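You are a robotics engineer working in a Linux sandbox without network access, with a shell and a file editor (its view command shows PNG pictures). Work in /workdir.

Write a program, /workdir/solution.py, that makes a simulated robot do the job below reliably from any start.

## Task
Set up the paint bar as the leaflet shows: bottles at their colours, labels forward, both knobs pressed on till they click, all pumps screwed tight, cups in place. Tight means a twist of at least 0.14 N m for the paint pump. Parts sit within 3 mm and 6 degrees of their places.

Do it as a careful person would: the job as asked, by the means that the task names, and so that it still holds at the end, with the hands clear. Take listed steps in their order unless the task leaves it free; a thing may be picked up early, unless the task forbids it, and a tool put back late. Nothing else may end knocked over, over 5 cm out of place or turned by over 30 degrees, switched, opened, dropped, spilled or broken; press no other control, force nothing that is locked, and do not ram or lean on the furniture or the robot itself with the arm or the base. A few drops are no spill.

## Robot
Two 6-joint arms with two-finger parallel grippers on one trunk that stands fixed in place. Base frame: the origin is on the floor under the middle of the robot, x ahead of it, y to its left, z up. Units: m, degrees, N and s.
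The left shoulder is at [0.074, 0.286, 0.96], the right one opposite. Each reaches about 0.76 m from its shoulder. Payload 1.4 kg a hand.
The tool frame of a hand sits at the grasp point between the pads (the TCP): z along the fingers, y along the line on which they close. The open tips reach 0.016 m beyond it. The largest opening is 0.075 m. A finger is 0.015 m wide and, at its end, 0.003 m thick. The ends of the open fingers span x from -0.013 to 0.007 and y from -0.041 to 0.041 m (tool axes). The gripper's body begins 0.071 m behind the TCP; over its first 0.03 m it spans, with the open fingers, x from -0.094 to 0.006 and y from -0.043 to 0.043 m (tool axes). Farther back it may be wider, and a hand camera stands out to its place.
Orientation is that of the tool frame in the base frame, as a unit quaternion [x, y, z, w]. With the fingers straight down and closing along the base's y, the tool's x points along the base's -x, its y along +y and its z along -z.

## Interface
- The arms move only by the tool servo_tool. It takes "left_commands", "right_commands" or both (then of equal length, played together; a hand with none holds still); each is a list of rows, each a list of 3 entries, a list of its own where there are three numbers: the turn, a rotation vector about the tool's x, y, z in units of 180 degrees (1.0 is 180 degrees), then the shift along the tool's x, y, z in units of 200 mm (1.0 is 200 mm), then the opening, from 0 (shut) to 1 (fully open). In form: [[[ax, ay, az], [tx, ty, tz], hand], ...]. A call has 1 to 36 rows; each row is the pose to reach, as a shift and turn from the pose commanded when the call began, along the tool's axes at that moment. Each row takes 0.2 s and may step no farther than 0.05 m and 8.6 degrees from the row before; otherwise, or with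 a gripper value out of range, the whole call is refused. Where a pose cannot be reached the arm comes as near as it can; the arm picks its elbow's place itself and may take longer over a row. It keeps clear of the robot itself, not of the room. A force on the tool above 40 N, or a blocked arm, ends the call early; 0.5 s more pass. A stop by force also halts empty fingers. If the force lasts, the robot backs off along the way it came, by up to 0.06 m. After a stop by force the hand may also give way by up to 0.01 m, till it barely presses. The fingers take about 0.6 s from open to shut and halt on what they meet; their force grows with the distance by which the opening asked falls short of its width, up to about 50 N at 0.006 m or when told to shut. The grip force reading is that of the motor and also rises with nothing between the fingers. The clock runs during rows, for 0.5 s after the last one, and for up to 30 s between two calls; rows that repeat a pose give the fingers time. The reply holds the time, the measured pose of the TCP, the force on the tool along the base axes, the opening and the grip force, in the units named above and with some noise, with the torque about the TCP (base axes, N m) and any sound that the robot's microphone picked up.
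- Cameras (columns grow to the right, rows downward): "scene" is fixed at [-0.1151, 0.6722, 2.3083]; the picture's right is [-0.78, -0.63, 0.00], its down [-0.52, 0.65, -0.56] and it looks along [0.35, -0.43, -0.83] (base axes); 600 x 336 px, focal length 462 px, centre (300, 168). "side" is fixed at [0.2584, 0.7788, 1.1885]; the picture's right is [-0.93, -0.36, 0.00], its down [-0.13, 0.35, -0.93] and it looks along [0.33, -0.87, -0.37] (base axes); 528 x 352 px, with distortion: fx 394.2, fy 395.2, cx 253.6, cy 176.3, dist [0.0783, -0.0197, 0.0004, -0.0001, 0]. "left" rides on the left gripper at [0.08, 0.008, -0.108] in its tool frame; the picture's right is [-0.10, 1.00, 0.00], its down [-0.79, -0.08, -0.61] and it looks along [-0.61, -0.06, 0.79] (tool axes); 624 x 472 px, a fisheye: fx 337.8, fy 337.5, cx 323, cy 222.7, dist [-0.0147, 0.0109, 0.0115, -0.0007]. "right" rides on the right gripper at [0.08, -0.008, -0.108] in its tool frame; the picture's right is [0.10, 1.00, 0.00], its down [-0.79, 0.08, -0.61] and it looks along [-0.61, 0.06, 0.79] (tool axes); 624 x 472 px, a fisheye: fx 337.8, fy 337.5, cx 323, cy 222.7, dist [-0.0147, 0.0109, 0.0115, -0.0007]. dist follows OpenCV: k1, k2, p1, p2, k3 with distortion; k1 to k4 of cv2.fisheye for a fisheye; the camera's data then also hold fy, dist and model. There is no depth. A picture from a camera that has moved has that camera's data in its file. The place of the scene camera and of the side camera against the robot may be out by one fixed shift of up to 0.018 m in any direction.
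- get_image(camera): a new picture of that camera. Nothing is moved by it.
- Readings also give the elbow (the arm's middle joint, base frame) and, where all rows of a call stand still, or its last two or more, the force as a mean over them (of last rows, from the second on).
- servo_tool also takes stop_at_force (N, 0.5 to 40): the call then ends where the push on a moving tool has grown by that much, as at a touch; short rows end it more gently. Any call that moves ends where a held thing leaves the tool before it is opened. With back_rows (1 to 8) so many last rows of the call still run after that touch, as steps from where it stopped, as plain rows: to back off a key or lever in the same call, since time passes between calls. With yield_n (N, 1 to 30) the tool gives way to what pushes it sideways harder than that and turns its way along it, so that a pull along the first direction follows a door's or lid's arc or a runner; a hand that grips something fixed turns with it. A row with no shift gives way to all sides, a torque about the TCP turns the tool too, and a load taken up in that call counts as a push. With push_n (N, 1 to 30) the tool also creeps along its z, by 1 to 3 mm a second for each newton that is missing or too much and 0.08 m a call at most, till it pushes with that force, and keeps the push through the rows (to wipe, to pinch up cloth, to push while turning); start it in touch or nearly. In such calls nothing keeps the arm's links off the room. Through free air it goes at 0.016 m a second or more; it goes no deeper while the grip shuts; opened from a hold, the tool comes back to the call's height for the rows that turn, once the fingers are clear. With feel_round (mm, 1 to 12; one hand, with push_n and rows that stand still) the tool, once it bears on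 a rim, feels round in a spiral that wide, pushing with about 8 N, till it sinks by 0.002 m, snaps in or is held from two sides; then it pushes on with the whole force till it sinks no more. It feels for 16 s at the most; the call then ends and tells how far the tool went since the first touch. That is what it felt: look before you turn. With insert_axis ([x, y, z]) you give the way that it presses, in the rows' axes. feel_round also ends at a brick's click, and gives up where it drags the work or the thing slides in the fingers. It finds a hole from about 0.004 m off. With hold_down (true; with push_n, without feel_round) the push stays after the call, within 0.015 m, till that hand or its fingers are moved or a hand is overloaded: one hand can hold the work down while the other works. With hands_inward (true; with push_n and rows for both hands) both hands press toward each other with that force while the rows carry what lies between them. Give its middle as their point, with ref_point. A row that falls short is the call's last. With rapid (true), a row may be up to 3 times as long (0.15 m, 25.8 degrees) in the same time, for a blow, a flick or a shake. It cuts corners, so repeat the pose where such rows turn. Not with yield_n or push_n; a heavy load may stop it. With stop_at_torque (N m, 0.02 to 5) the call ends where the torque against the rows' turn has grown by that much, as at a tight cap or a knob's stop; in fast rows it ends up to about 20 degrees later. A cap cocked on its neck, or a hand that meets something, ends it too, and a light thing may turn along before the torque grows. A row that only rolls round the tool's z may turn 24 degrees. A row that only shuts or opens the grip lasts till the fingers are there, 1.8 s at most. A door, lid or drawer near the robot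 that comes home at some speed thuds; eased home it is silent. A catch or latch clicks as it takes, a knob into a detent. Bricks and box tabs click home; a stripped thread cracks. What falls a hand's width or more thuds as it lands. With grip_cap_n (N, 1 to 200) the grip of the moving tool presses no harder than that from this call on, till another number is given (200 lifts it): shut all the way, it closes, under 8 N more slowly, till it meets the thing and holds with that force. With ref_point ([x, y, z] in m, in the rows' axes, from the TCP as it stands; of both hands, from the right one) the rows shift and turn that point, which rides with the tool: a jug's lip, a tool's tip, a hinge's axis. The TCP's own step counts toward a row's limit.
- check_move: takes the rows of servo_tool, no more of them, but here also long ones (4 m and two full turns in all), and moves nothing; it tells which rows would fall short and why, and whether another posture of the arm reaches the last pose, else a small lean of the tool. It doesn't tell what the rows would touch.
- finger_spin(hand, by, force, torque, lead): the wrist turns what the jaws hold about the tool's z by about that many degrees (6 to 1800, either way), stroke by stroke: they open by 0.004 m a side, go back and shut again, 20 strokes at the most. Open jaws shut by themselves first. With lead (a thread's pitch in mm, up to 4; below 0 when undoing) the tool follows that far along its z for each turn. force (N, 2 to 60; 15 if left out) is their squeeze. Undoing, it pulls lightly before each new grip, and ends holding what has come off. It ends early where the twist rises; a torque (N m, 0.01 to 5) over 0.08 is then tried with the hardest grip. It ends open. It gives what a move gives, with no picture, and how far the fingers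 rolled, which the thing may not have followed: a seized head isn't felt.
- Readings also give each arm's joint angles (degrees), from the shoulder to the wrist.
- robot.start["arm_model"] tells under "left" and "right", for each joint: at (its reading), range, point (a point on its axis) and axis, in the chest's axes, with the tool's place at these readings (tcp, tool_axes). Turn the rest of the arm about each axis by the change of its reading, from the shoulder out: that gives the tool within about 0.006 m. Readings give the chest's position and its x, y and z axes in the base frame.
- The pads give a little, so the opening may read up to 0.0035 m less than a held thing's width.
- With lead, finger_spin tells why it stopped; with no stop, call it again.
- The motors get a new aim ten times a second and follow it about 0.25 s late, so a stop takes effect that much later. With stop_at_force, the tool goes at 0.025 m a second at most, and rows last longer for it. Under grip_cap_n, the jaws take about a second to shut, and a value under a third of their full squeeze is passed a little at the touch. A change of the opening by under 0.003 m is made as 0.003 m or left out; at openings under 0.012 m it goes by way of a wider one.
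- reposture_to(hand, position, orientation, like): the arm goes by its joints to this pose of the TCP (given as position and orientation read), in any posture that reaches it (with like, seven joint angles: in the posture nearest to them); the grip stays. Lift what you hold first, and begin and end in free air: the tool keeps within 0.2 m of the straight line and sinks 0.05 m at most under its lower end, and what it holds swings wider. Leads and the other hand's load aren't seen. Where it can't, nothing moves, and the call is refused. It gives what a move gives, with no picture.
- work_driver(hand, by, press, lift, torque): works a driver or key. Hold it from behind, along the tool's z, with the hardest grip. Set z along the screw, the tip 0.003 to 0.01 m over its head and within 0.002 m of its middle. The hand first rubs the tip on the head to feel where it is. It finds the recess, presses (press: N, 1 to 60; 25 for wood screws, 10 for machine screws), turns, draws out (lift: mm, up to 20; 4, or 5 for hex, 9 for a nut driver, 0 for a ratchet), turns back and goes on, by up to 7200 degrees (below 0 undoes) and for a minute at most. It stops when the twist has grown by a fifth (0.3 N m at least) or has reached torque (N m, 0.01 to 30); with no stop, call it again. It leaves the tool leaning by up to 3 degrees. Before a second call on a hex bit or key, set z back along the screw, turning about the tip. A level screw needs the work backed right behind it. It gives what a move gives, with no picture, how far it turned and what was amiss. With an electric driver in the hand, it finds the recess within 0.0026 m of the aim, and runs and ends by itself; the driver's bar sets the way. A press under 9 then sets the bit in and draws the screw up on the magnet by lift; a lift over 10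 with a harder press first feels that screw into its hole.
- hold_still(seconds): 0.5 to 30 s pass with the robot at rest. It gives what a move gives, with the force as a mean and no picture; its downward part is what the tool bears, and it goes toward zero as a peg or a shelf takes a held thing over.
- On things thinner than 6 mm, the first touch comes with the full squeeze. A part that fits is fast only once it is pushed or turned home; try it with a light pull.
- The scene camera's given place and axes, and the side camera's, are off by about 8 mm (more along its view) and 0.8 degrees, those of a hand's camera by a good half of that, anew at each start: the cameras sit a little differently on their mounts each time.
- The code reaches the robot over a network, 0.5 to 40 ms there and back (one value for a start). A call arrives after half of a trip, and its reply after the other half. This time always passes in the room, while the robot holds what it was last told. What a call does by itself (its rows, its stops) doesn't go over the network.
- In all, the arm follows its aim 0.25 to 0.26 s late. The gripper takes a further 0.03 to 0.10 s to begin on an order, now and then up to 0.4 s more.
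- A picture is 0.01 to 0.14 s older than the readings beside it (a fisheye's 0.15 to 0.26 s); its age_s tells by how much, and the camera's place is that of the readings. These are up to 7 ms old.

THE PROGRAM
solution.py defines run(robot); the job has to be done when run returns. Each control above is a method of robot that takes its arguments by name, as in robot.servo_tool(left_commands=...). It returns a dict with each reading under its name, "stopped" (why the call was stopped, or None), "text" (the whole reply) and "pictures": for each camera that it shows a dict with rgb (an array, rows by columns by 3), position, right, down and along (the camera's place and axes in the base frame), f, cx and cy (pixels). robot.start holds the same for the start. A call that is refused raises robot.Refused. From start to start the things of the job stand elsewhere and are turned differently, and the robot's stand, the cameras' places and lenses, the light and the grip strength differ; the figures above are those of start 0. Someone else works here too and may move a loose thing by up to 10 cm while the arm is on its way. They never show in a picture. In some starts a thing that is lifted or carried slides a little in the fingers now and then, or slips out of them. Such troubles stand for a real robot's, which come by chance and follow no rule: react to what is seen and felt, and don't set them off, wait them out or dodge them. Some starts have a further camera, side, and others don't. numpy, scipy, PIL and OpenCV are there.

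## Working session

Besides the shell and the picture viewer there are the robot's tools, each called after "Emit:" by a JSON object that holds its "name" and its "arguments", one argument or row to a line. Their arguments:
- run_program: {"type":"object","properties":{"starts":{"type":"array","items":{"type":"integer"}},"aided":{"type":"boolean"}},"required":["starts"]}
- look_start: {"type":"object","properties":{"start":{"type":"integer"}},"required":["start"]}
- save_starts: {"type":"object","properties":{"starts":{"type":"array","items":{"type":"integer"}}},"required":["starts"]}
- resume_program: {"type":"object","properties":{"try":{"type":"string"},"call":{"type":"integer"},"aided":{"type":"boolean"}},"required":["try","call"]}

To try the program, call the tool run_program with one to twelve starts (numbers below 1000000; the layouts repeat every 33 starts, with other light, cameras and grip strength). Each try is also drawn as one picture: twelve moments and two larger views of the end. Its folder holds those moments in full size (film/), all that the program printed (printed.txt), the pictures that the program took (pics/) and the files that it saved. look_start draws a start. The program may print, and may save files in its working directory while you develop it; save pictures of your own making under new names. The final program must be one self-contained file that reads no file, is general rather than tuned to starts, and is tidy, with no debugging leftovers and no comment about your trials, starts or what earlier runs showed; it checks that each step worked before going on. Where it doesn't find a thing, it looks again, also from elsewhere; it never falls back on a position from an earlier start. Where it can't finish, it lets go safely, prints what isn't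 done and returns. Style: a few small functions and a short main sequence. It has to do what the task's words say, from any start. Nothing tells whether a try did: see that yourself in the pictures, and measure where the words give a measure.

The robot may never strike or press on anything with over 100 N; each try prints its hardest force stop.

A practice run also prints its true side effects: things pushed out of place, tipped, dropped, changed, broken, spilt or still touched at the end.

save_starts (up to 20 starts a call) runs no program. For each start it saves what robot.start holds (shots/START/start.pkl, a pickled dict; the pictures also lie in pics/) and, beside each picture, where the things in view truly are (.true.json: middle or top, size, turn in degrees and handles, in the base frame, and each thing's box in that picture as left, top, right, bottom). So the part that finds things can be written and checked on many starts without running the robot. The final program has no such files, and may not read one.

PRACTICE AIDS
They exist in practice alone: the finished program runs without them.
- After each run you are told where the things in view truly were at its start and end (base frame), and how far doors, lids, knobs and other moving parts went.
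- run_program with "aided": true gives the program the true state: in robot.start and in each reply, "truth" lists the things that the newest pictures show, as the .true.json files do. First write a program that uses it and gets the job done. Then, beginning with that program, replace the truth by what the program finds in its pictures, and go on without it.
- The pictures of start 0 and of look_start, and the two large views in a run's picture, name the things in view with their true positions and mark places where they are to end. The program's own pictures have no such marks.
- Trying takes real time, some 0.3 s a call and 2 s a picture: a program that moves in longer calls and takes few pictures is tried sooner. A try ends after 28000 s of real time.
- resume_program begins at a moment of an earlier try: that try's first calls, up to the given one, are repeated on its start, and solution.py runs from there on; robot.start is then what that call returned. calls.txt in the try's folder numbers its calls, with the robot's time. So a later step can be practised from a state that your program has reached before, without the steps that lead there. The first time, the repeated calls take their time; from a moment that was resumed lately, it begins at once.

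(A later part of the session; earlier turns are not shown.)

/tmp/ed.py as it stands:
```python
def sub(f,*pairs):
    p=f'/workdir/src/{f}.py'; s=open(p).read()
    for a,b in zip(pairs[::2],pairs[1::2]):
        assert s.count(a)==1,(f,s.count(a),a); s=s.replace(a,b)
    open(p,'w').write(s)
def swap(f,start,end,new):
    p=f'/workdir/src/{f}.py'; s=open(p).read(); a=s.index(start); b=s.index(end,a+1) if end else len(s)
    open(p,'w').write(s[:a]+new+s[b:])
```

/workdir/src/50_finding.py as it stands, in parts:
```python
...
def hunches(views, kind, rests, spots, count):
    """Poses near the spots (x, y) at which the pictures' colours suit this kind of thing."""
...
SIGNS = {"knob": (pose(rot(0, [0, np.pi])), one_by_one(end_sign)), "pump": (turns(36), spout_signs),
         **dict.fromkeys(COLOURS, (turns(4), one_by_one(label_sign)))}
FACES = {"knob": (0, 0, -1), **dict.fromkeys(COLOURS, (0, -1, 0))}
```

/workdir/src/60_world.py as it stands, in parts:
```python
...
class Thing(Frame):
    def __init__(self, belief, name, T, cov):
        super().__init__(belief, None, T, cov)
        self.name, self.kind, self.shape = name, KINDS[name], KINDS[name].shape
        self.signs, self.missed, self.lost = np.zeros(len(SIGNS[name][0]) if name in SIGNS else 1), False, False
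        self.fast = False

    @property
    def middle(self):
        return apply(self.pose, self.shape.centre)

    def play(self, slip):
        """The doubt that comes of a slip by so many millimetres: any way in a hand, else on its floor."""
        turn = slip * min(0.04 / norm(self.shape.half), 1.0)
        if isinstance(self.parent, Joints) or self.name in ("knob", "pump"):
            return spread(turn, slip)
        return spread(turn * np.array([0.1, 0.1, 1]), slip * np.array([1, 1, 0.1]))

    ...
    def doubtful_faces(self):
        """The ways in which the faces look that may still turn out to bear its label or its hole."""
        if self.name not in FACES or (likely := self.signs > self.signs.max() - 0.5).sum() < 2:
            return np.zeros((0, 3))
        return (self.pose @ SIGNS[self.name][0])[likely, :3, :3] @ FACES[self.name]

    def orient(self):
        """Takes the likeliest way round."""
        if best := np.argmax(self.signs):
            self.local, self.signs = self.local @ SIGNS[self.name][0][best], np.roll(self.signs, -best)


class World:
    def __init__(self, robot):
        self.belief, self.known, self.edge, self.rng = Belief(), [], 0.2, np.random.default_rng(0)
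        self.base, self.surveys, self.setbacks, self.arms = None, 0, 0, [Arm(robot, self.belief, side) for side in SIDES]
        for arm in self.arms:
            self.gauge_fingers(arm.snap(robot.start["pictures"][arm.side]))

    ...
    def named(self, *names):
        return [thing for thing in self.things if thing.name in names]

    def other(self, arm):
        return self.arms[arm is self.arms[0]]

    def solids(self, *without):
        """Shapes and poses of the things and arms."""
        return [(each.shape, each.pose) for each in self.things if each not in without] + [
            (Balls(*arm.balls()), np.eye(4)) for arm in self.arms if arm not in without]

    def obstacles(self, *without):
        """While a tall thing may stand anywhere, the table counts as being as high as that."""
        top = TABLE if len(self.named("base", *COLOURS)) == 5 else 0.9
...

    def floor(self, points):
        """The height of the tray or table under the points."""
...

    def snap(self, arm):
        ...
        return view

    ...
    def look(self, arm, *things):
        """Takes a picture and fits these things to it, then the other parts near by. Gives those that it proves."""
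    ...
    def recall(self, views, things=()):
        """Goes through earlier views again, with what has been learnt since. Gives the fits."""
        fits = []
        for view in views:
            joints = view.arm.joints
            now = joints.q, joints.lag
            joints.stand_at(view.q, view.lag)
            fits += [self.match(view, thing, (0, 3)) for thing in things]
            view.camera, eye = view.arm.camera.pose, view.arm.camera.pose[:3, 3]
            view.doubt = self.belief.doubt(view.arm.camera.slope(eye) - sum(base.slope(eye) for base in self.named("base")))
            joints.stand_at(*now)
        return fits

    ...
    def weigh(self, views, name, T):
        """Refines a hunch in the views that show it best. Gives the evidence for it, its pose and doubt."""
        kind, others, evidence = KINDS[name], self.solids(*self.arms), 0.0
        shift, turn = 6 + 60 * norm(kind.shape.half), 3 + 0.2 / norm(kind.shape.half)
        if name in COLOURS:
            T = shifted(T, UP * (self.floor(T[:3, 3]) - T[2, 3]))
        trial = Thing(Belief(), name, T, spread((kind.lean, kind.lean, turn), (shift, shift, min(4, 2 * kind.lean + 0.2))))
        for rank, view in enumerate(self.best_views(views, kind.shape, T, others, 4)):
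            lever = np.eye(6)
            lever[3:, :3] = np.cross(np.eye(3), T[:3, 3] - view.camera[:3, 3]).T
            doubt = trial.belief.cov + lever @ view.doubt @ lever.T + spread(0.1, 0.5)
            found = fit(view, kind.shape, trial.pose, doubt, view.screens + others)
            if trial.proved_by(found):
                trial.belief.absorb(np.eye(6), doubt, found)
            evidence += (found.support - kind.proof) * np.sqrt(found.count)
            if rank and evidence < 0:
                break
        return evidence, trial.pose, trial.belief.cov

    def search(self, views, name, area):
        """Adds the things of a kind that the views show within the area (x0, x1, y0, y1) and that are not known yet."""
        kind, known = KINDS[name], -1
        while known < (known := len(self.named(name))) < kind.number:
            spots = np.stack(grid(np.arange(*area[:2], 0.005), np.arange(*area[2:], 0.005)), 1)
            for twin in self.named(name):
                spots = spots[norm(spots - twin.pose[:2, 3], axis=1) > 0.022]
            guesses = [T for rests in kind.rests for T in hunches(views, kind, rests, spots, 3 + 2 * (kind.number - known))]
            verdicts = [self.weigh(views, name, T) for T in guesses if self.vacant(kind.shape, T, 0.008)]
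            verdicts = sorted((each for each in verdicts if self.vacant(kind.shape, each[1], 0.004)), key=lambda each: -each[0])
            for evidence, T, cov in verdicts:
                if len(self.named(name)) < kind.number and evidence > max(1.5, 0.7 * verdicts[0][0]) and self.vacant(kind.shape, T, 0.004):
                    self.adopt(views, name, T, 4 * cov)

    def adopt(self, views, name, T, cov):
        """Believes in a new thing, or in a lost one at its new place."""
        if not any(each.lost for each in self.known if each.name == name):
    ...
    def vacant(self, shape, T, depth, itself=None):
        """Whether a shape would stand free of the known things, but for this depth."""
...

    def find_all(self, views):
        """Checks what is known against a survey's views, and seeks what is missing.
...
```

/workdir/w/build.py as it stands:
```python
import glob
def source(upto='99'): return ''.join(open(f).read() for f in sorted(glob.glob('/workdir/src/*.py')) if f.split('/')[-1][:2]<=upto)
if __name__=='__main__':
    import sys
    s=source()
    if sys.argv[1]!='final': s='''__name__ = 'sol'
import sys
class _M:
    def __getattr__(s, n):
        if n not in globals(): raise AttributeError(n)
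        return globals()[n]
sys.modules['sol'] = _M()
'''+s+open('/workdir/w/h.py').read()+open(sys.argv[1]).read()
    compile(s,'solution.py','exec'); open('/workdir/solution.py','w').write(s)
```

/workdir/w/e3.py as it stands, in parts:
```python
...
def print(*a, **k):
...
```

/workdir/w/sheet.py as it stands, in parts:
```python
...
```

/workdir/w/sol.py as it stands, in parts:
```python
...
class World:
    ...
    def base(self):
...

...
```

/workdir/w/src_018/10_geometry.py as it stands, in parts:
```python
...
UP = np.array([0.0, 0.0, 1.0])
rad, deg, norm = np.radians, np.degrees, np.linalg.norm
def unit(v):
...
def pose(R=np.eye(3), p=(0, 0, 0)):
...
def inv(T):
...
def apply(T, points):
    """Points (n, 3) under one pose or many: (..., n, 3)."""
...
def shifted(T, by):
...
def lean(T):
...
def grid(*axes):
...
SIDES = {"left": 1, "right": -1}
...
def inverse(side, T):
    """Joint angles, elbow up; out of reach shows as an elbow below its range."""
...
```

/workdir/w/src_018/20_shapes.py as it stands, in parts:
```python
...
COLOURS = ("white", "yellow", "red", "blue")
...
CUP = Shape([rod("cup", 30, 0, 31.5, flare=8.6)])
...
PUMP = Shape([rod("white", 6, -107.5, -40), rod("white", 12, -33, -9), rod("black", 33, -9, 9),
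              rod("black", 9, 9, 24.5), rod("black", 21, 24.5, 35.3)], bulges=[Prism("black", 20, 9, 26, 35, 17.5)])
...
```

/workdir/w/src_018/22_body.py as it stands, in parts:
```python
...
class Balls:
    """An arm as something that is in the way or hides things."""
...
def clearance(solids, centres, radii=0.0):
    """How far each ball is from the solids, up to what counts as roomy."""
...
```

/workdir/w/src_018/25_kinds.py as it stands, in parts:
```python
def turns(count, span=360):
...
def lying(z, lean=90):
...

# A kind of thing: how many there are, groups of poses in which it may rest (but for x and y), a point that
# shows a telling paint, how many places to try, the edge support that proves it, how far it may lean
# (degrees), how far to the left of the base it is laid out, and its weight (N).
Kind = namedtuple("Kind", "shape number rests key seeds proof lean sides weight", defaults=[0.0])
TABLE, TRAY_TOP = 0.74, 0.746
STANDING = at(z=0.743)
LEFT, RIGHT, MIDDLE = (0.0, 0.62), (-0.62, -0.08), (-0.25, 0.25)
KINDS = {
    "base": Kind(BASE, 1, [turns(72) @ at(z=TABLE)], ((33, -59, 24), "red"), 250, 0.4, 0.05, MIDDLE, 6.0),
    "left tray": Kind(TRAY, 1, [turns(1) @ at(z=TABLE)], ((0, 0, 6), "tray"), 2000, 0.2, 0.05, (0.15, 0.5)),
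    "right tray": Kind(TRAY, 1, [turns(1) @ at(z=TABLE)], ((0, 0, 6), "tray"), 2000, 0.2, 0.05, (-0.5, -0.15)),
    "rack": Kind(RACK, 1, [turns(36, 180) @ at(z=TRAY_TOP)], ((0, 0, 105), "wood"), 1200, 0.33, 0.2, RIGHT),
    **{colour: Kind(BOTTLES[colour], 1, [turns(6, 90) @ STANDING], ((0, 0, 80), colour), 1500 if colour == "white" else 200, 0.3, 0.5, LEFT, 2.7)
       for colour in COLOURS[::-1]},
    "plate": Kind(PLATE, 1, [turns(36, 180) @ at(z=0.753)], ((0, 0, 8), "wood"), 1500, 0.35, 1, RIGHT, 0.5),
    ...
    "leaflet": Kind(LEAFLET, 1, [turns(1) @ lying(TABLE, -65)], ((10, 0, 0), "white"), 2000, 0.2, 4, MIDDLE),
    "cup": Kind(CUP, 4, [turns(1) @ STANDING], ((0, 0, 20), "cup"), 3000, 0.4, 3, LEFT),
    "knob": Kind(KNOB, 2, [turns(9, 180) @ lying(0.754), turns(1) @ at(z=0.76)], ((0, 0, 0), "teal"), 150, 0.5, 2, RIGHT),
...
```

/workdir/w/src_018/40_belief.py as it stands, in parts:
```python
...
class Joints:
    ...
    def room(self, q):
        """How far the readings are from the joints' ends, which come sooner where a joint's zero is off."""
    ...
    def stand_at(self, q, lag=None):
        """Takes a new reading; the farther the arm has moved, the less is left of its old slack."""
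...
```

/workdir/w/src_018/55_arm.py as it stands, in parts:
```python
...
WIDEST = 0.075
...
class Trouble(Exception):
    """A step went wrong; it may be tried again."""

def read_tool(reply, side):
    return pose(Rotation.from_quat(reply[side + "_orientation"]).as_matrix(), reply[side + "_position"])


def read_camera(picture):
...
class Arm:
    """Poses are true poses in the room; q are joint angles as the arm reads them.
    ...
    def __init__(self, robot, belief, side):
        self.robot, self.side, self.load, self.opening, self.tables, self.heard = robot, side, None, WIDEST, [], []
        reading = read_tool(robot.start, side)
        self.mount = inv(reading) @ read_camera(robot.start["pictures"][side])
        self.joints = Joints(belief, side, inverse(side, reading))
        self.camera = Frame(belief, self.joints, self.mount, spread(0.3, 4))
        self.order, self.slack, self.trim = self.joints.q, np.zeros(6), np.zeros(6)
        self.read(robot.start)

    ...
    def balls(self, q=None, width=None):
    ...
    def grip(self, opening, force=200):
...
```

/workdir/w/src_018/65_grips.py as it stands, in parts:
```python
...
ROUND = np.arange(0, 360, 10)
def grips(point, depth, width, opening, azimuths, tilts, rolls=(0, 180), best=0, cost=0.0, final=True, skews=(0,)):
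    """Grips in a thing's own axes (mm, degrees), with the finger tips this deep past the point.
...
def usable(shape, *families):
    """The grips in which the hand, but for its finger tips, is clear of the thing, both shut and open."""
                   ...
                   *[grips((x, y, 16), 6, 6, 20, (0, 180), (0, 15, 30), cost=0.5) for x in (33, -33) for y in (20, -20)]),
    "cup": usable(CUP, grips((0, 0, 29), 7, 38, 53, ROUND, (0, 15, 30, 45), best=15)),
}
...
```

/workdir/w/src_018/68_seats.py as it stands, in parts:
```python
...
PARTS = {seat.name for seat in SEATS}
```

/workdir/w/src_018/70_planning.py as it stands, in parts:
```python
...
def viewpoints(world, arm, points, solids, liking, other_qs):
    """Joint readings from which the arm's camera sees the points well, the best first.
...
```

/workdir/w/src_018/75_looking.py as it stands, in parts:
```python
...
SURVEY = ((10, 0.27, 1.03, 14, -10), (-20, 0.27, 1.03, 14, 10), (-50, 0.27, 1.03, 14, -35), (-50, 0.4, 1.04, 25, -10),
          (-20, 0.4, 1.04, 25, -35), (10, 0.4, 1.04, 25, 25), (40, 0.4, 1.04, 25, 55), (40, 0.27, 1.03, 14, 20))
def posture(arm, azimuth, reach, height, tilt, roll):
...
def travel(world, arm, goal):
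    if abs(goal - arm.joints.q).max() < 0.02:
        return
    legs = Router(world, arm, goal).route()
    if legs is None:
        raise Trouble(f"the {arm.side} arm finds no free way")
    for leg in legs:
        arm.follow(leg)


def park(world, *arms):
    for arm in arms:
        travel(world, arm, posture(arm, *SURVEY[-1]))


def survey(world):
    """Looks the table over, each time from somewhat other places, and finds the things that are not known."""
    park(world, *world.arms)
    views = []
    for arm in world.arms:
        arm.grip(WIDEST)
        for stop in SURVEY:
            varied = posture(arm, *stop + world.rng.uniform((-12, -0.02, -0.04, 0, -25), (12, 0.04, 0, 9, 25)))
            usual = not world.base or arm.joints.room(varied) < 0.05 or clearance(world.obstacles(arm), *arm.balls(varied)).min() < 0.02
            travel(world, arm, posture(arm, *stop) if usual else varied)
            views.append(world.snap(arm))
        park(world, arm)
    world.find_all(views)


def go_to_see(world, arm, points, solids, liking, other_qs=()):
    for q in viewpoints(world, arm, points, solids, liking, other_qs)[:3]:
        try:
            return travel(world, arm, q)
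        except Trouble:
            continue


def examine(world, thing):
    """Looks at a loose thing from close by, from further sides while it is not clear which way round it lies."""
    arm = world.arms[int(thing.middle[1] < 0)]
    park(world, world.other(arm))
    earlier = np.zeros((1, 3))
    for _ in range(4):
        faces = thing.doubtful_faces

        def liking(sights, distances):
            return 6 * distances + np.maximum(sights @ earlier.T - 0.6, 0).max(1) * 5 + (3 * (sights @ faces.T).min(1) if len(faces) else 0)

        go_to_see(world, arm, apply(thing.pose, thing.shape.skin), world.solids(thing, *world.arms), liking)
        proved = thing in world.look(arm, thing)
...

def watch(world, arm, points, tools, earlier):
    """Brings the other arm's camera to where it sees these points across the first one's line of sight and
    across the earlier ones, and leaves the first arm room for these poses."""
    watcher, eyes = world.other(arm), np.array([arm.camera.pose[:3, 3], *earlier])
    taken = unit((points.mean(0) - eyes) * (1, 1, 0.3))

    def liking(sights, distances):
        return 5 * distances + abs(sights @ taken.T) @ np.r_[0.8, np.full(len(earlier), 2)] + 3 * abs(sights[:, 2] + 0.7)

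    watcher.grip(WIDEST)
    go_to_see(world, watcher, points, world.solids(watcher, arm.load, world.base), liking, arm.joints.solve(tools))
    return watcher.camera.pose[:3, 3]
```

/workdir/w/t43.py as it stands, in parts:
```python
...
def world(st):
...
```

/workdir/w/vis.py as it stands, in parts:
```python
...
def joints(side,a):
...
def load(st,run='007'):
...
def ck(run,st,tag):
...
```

```bash
cd /workdir/w && cat > rs.py <<'E'
# rebuild the views of the survey that follows a checkpoint
from vis import *
import glob,json
def views_after(W,run,st,a,b):
    V=[]
    fs=sorted(glob.glob(f'/workdir/runs/{int(run):03d}_start{st}/pics/*.png'),key=lambda s:int(s.split('/')[-1].split('_')[0]))
    for f in fs:
        n,side=f.split('/')[-1][:-4].split('_')
        if not a<int(n)<=b or side not in SIDES: continue
        p=json.load(open(f[:-3]+'json')); p['rgb']=cv2.imread(f)[...,::-1]; arm=W.arms[side=='right']; q0=arm.joints.q
        arm.joints.stand_at(inverse(side,read_camera(p)@inv(arm.mount))); arm.width=WIDEST; v=arm.snap(p); v.screens=[(Balls(*W.other(arm).balls(posture(W.other(arm),*SURVEY[-1]))),np.eye(4))]; v.n=int(n); V.append(v)
    return V
def fresh(run,st,tag):
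    W=ck(run,st,tag)
    for t in W.known: t.kind=KINDS[t.name]; t.shape=t.kind.shape
    return W
if __name__=='__main__':
    W=fresh(18,6,'trouble1826'); V=views_after(W,18,6,1826,1879); print([v.n for v in V]); W.recall(V,[W.base]); W.recall(V)
    print(W.base.pose[:3,3],[ (t.name,t.pose[:3,3]) for t in W.named('rack','right tray')])
    kind=KINDS['pump']; spots=np.stack(grid(np.arange(W.edge,0.85,0.005),np.arange(-0.77,0.6,0.005)),1)
    for tw in W.named('pump'): spots=spots[norm(spots-tw.pose[:2,3],axis=1)>0.022]
    for rests in kind.rests:
        for T in hunches(V,kind,rests,spots,5):
            e,T2,_=W.weigh(V,'pump',T); print(T[:3,3],T[:3,2],'%.1f'%e,W.vacant(PUMP,T,0.008))
E
ls ../runs/018_start6/pics | sort -n | tail -5; time python rs.py
```

```text
1942_right.png
1945_right.json
1945_right.png
1948_right.json
1948_right.png
[1828, 1831, 1834, 1837, 1840, 1843, 1848, 1851, 1854, 1857, 1860, 1863, 1866, 1869, 1874, 1878]
[ 0.4  -0.08  0.74] [('right tray', array([ 0.53, -0.39,  0.74])), ('rack', array([ 0.52, -0.46,  0.75]))]
[ 0.76 -0.11  0.76] [ 0.29 -0.95 -0.04] -4.2 True
[ 0.76 -0.26  0.76] [ 0.57 -0.81 -0.18] -1.5 True
[ 0.75 -0.1   0.76] [ 0.64 -0.71 -0.29] -2.6 True
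[ 0.7  -0.4   0.76] [-0.57  0.74  0.36] 0.4 True
[ 0.76 -0.12  0.76] [-0.    1.    0.08] -2.9 True
[0.43 0.03 0.86] [ 0.08 -0.07  0.99] -0.2 False
[ 0.81 -0.17  0.86] [ 0.28 -0.14  0.95] -3.9 True
[0.44 0.02 0.86] [ 0.35 -0.14  0.93] -0.3 False
[ 0.43 -0.04  0.86] [-0.13 -0.1   0.99] 1.1 False
[0.4  0.57 0.86] [0.12 0.02 0.99] -4.6 True
[0.43 0.03 0.85] [ 0.23 -0.06  0.97] 0.9 False
[ 0.83 -0.18  0.86] [ 0.31 -0.42  0.85] 0.0 True
[0.44 0.03 0.86] [0.32 0.07 0.94] -1.0 False
[ 0.83 -0.18  0.86] [ 0.26 -0.12  0.96] 0.0 True
[0.4  0.57 0.86] [0.01 0.07 1.  ] -4.2 True
real	0m4.250s
user	0m3.975s
sys	0m0.224s
```

```bash
cd /workdir/w && python - <<'E'
from ed import *
# ---- kinds
swap('25_kinds','# A kind of thing','TABLE, TRAY_TOP','''# A kind of thing: how many there are, groups of poses in which it may rest (but for x and y), a point that
# shows a telling paint, how many places to try, the edge support that proves it, how far it may lean
# (degrees), how far to the left of the base it is laid out, its weight (N), and how it may lie after a fall.
Kind = namedtuple("Kind", "shape number rests key seeds proof lean sides weight fallen", defaults=[0.0, []])
''')
sub('25_kinds','''1500 if colour == "white" else 200, 0.3, 0.5, LEFT, 2.7)
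       for colour in COLOURS[::-1]},''','''1500 if colour == "white" else 200, 0.3, 0.5, LEFT,
                    2.7, [turns(24) @ lying(0.767)]) for colour in COLOURS[::-1]},''',
'''3000, 0.4, 3, LEFT),''','''3000, 0.4, 3, LEFT,
                0.0, [turns(12) @ lying(0.758, 82), turns(1) @ lying(0.775, 180)]),''')
sub('65_grips','''    "cup": usable(CUP, grips((0, 0, 29), 7, 38, 53, ROUND, (0, 15, 30, 45), best=15)),''',
'''    "cup": usable(CUP, grips((0, 0, 29), 7, 38, 53, ROUND, (0, 15, 30, 45), best=15),
                  grips((0, 0, 24), 6, 37.5, 53, ROUND, (45, 55, 65), best=15, cost=1),
                  *[grips((0, 0, z), 6, width, 53, ROUND, tilts, best=90, cost=2, final=False)
                    for z, width, tilts in ((20, 37, (75, 90, 105)), (12, 34.5, (120, 135, 150)))]),''')
# ---- things
sub('60_world','''        self.fast = False

''','''        self.fast, self.origin = False, T

''',
'''if isinstance(self.parent, Joints) or self.name in ("knob", "pump"):''','''if isinstance(self.parent, Joints) or self.name in ("knob", "pump") or self.name in PARTS and lean(self.pose) > 0.5:''',
'''        """The ways in which the faces look that may still turn out to bear its label or its hole."""
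        if self.name not in FACES or (likely := self.signs > self.signs.max() - 0.5).sum() < 2:
            return np.zeros((0, 3))
        return (self.pose @ SIGNS[self.name][0])[likely, :3, :3] @ FACES[self.name]''',
'''        """While it is not clear which way round it lies: the sides from which that can be seen."""
        if self.name not in SIGNS:
            return np.zeros((0, 3))
        likely = SIGNS[self.name][0][self.signs > self.signs.max() - 0.5]
        return (self.pose @ likely)[:, :3, :3] @ FACES[self.name] if np.ptp(likely, axis=0).max() > 0.9 else np.zeros((0, 3))''',
'''self.base, self.surveys, self.setbacks, self.arms = None, 0, 0, [Arm(robot, self.belief, side) for side in SIDES]''',
'''self.base, self.surveys, self.setbacks, self.leads = None, 0, 0, []
        self.arms = [Arm(robot, self.belief, side) for side in SIDES]''',
'''            T = shifted(T, UP * (self.floor(T[:3, 3]) - T[2, 3]))''','''            T = shifted(T, UP * (self.floor(T[:3, 3]) - apply(T, kind.shape.skin)[:, 2].min()))''',
'''        """Adds the things of a kind that the views show within the area (x0, x1, y0, y1) and that are not known yet."""
        kind, known = KINDS[name], -1
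''','''        """Adds the things of a kind that the views show within the area (x0, x1, y0, y1) and that are not known yet.
        If one is still missing, the best guesses are kept as leads."""
        kind, known = KINDS[name], -1
        groups = kind.rests + kind.fallen * any(each.lost for each in self.known if each.name == name)
''',
'''guesses = [T for rests in kind.rests for T''','''guesses = [T for rests in groups for T''',
'''                    self.adopt(views, name, T, 4 * cov)
''','''                    self.adopt(views, name, T, 4 * cov)
            if known == len(self.named(name)) and name in PARTS:
                self.leads += [apply(T, kind.shape.skin) for _, T, _ in verdicts[:2]]
''',
'''        for view in views:
            view.table = np.median(view.arm.tables, 0)
''','''        self.leads = []
        for view in views:
            view.table = np.median(view.arm.tables, 0)
''')
sub('50_finding','FACES = {"knob": (0, 0, -1), **','FACES = {"knob": (0, 0, -1), "pump": (0, 0, 1), **')
sub('55_arm','''self.robot, self.side, self.load, self.opening, self.tables, self.heard = robot, side, None, WIDEST, [], []''',
'''self.robot, self.side, self.opening, self.tables, self.heard = robot, side, WIDEST, [], []
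        self.load, self.hold = None, None''')
# ---- looking
swap('75_looking','def park(','def watch(','''def park(world, *arms):
    for arm in arms:
        if not arm.load:
            travel(world, arm, posture(arm, *SURVEY[-1]))


def set_fingers(world, arm, opening):
    """Opens or shuts the empty fingers, away from anything that they might touch."""
    if abs(opening - arm.opening) > 0.001:
        widths = np.linspace(arm.width, opening, 5)
        if clearance(world.obstacles(arm), *arm.balls(np.tile(arm.joints.q, (5, 1)), widths)).min() < 0.01:
            park(world, arm)
        arm.grip(opening)


def tour(world, arm):
    """Views of the table from the survey's postures, each time somewhat others."""
    set_fingers(world, arm, WIDEST)
    views = []
    for stop in SURVEY:
        varied = posture(arm, *stop + world.rng.uniform((-12, -0.02, -0.04, 0, -25), (12, 0.08, 0, 9, 25)))
        usual = not world.base or arm.joints.room(varied) < 0.05 or clearance(world.obstacles(arm), *arm.balls(varied)).min() < 0.02
        if go_to_any(world, arm, [posture(arm, *stop)] if usual else [varied, posture(arm, *stop)]):
            views.append(world.snap(arm))
    park(world, arm)
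    return views


def survey(world):
    """Looks the table over and finds the things that are not known. Where one is missing, it looks at the likeliest places from close by."""
    free = [arm for arm in world.arms if not arm.load]
    park(world, *free)
    views = [view for arm in world.arms for view in (tour(world, arm) if arm in free else [world.snap(arm)])]
    world.find_all(views)
    for _ in range(3):
        if not world.leads:
            return
        for points in world.leads[:4]:
            arm = free[-1] if points[0, 1] < 0 else free[0]
            side = unit(world.rng.normal(size=3) * 0.3 - UP)
            go_to_see(world, arm, points, world.solids(*world.arms), lambda sights, distances: 6 * distances - 2 * sights @ side)
            views.append(world.snap(arm))
            park(world, arm)
        world.find_all(views)


def go_to_any(world, arm, qs):
    """Goes to the first of the postures that it finds a way to. Tells whether it did."""
    for q in qs:
        try:
            travel(world, arm, q)
            return True
        except NoWay:
            continue
    return False


def go_to_see(world, arm, points, solids, liking, other_qs=()):
    go_to_any(world, arm, viewpoints(world, arm, points, solids, liking, other_qs)[:3])


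def examine(world, thing):
    """Looks at a thing from close by, from further sides while it is not clear which way round it lies."""
    arm = world.arms[int(thing.middle[1] < 0)]
    park(world, world.other(arm))
    earlier = np.zeros((1, 3))
    for _ in range(4):
        faces = thing.doubtful_faces

        def liking(sights, distances):
            return 6 * distances + np.maximum(sights @ earlier.T - 0.6, 0).max(1) * 5 + (3 * (sights @ faces.T).min(1) if len(faces) else 0)

        go_to_see(world, arm, apply(thing.pose, thing.shape.skin), world.solids(thing, *world.arms), liking)
        proved = thing in world.look(arm, thing)
        thing.orient()
        earlier = np.r_[earlier, [unit(thing.middle - arm.camera.pose[:3, 3])]]
        if proved and not len(thing.doubtful_faces):
            return


''')
sub('75_looking','raise Trouble(f"the {arm.side} arm finds no free way")','raise NoWay(f"the {arm.side} arm finds no free way")',
'    watcher.grip(WIDEST)\n','    set_fingers(world, watcher, WIDEST)\n')
sub('55_arm','''def read_tool(''','''class NoWay(Trouble):
    """A move was not begun."""


def read_tool(''')
E
sed -n 1,60p ../src/22_body.py; sed -n 60,116p ../src/40_belief.py
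```

```text
# ---------------------------------------------------------------- the robot's own bulk, as balls

def string_of_balls(a, b, radius, count):
    return np.c_[np.linspace(a, b, count), np.full(count, radius)] / 1e3


FINGER_BALLS = np.concatenate([
    string_of_balls((6 - radius, radius, z), (back + radius, radius, z), radius, count)
    for z, back, radius, count in ((14, -5, 2, 2), (8, -12, 2.5, 3), (1, -19, 3, 4), (-8, -28, 4, 4),
                                   (-19, -39, 6.5, 4), (-33, -54, 9.5, 4), (-52, -94, 13, 4))])
HAND_BALLS = np.concatenate(
    [string_of_balls((-12, y, -76), (-76, y, -76), 21, 3) for y in (-28, 0, 28)]
    + [string_of_balls((-44, 0, -112), (-44, 0, -166), 33, 3), string_of_balls((10, 0, -108), (60, 0, -122), 18, 3),
       string_of_balls((84, -8, -118), (84, 8, -118), 20, 2)])
OUTERMOST = [1, 24, 26, 49, -1, -2]


def hand_balls(width):
    """Centres in the tool frame, and radii."""
    finger = FINGER_BALLS + np.multiply.outer(width, (0, 0.5, 0, 0))[..., None, :]
    body = np.broadcast_to(HAND_BALLS, finger.shape[:-2] + HAND_BALLS.shape)
    return np.concatenate([finger, finger * (1, -1, 1, 1), body], -2)


def arm_balls(side, q, width):
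    """Centres of the balls of the hand and the arm at these joint angles, and their radii."""
    axes, points, tool = chain(side, q)
    hand = hand_balls(width)
    elbow, wrist, centre = points[..., 2, :], points[..., 3, :], points[..., 4, :]
    links = [(centre - share * axes[..., 4, :], 0.034) for share in (0.035, 0.065)] + [((wrist + centre) / 2, 0.04)]
    links += [(wrist + share * (elbow - wrist), 0.045) for share in np.linspace(0, 1, 6)]
    links += [(elbow + share * (points[..., 1, :] - elbow), 0.05) for share in (0.14, 0.28)]
    centres = np.concatenate([apply(tool, hand[..., :3]), np.stack([link[0] for link in links], -2)], -2)
    return centres, np.r_[hand_balls(0)[:, 3], [link[1] for link in links]]


class Balls:
    """An arm as something that is in the way or hides things."""

    def __init__(self, centres, radii):
        self.centres, self.radii = centres, radii
        low, high = (centres - radii[:, None]).min(0), (centres + radii[:, None]).max(0)
        self.centre, self.half = (low + high) / 2, (high - low) / 2

    def distance(self, points):
        return (cdist(points, self.centres) - self.radii).min(-1)

    def hides(self, eye, points):
        rays, centres = points - eye, self.centres - eye
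        along = np.clip(rays @ centres.T / (rays ** 2).sum(1)[:, None], 0, 1)
        return (norm(along[..., None] * rays[:, None] - centres, axis=-1) < self.radii + 0.001).any(1)


TRUNK = Shape([Prism(None, 400, 960, 500, 905, -45)] + [rod(None, 150, 905, 1030, 60, 300 * way) for way in SIDES.values()])
TABLE_TOP = Shape([Prism(None, 1000, 2400, -60, 0, 500)])
ROOMY = 0.04


def clearance(solids, centres, radii=0.0):
    """How far each ball is from the solids, up to what counts as roomy."""
        """Starts afresh at a pose in the room, with a doubt in the room's axes."""
        self.parent, self.local = parent, inv(parent.pose) @ T if parent else T
        R = np.kron(np.eye(2), parent.pose[:3, :3] if parent else np.eye(3))
        self.belief.loosen(self, R.T @ cov @ R, keep=0.0)


class Joints:
    """Where an arm truly is: its stand and its joints' zeros are off, it sags, it has slack, and its turret has play."""

    ZERO, SAG = rad([0.3, 0.5, 0.5, 2.8, 1.8, 2.8]), rad([0, 0.06, 0.15, 0.4, 0.4, 0.1])
    SLACK, PLAY = rad(0.12), rad(0.14)

    def __init__(self, belief, side, q):
        self.belief, self.side, self.q, self.lag, self.errors = belief, side, q, 0.0, np.zeros(18)
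        self.stand = Frame(belief, None, at(*shoulder(side)), spread(0.5, (6, 4, 3)))
        belief.enrol(self, np.diag(np.r_[self.ZERO, self.SAG, np.full(6, self.SLACK)]) ** 2)
        self.correct(0)

    def basis(self, q):
        return np.c_[np.eye(6), np.diag(weight_torques(self.side, q)), np.eye(6)]

    def correct(self, step):
        self.errors += step
        self.mix, self.foot = self.basis(self.q), self.stand.pose @ at(*-shoulder(self.side))
        self.bias = self.mix @ self.errors - self.lag * np.eye(6)[0]
        self.pose = self.place(self.q)

    def place(self, q):
        """The tool's true pose at these readings."""
        return self.foot @ forward(self.side, q + self.bias)

    def solve(self, T):
        """The readings at which the tool truly has this pose."""
        return inverse(self.side, inv(self.foot) @ T) - self.bias

    def room(self, q):
        """How far the readings are from the joints' ends, which come sooner where a joint's zero is off."""
        shift = 1.5 * self.bias
        return np.minimum(q + np.minimum(shift, 0) - JOINT_MIN, JOINT_MAX - q - np.maximum(shift, 0)).min(-1)

    def slope(self, point):
        slope = self.stand.slope(point)
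        slope[:, self.block] = jacobian(self.side, self.q + self.bias, apply(inv(self.foot), point)) @ self.mix
        return slope

    def lag_at(self, q):
        return np.clip(self.lag + q[0] - self.q[0], -self.PLAY, self.PLAY)

    def stand_at(self, q, lag=None):
        """Takes a new reading; the farther the arm has moved, the less is left of its old slack."""
        keep = np.exp(-norm(q - self.q) / 1.5 - min(norm(q - self.q), 0.02))
        shares = np.r_[np.ones(12), np.full(6, keep)]
        self.belief.loosen(self, np.diag((1 - shares ** 2) * self.SLACK ** 2), shares)
        self.q, self.lag = q, self.lag_at(q) if lag is None else lag
        self.correct((shares - 1) * self.errors)
```

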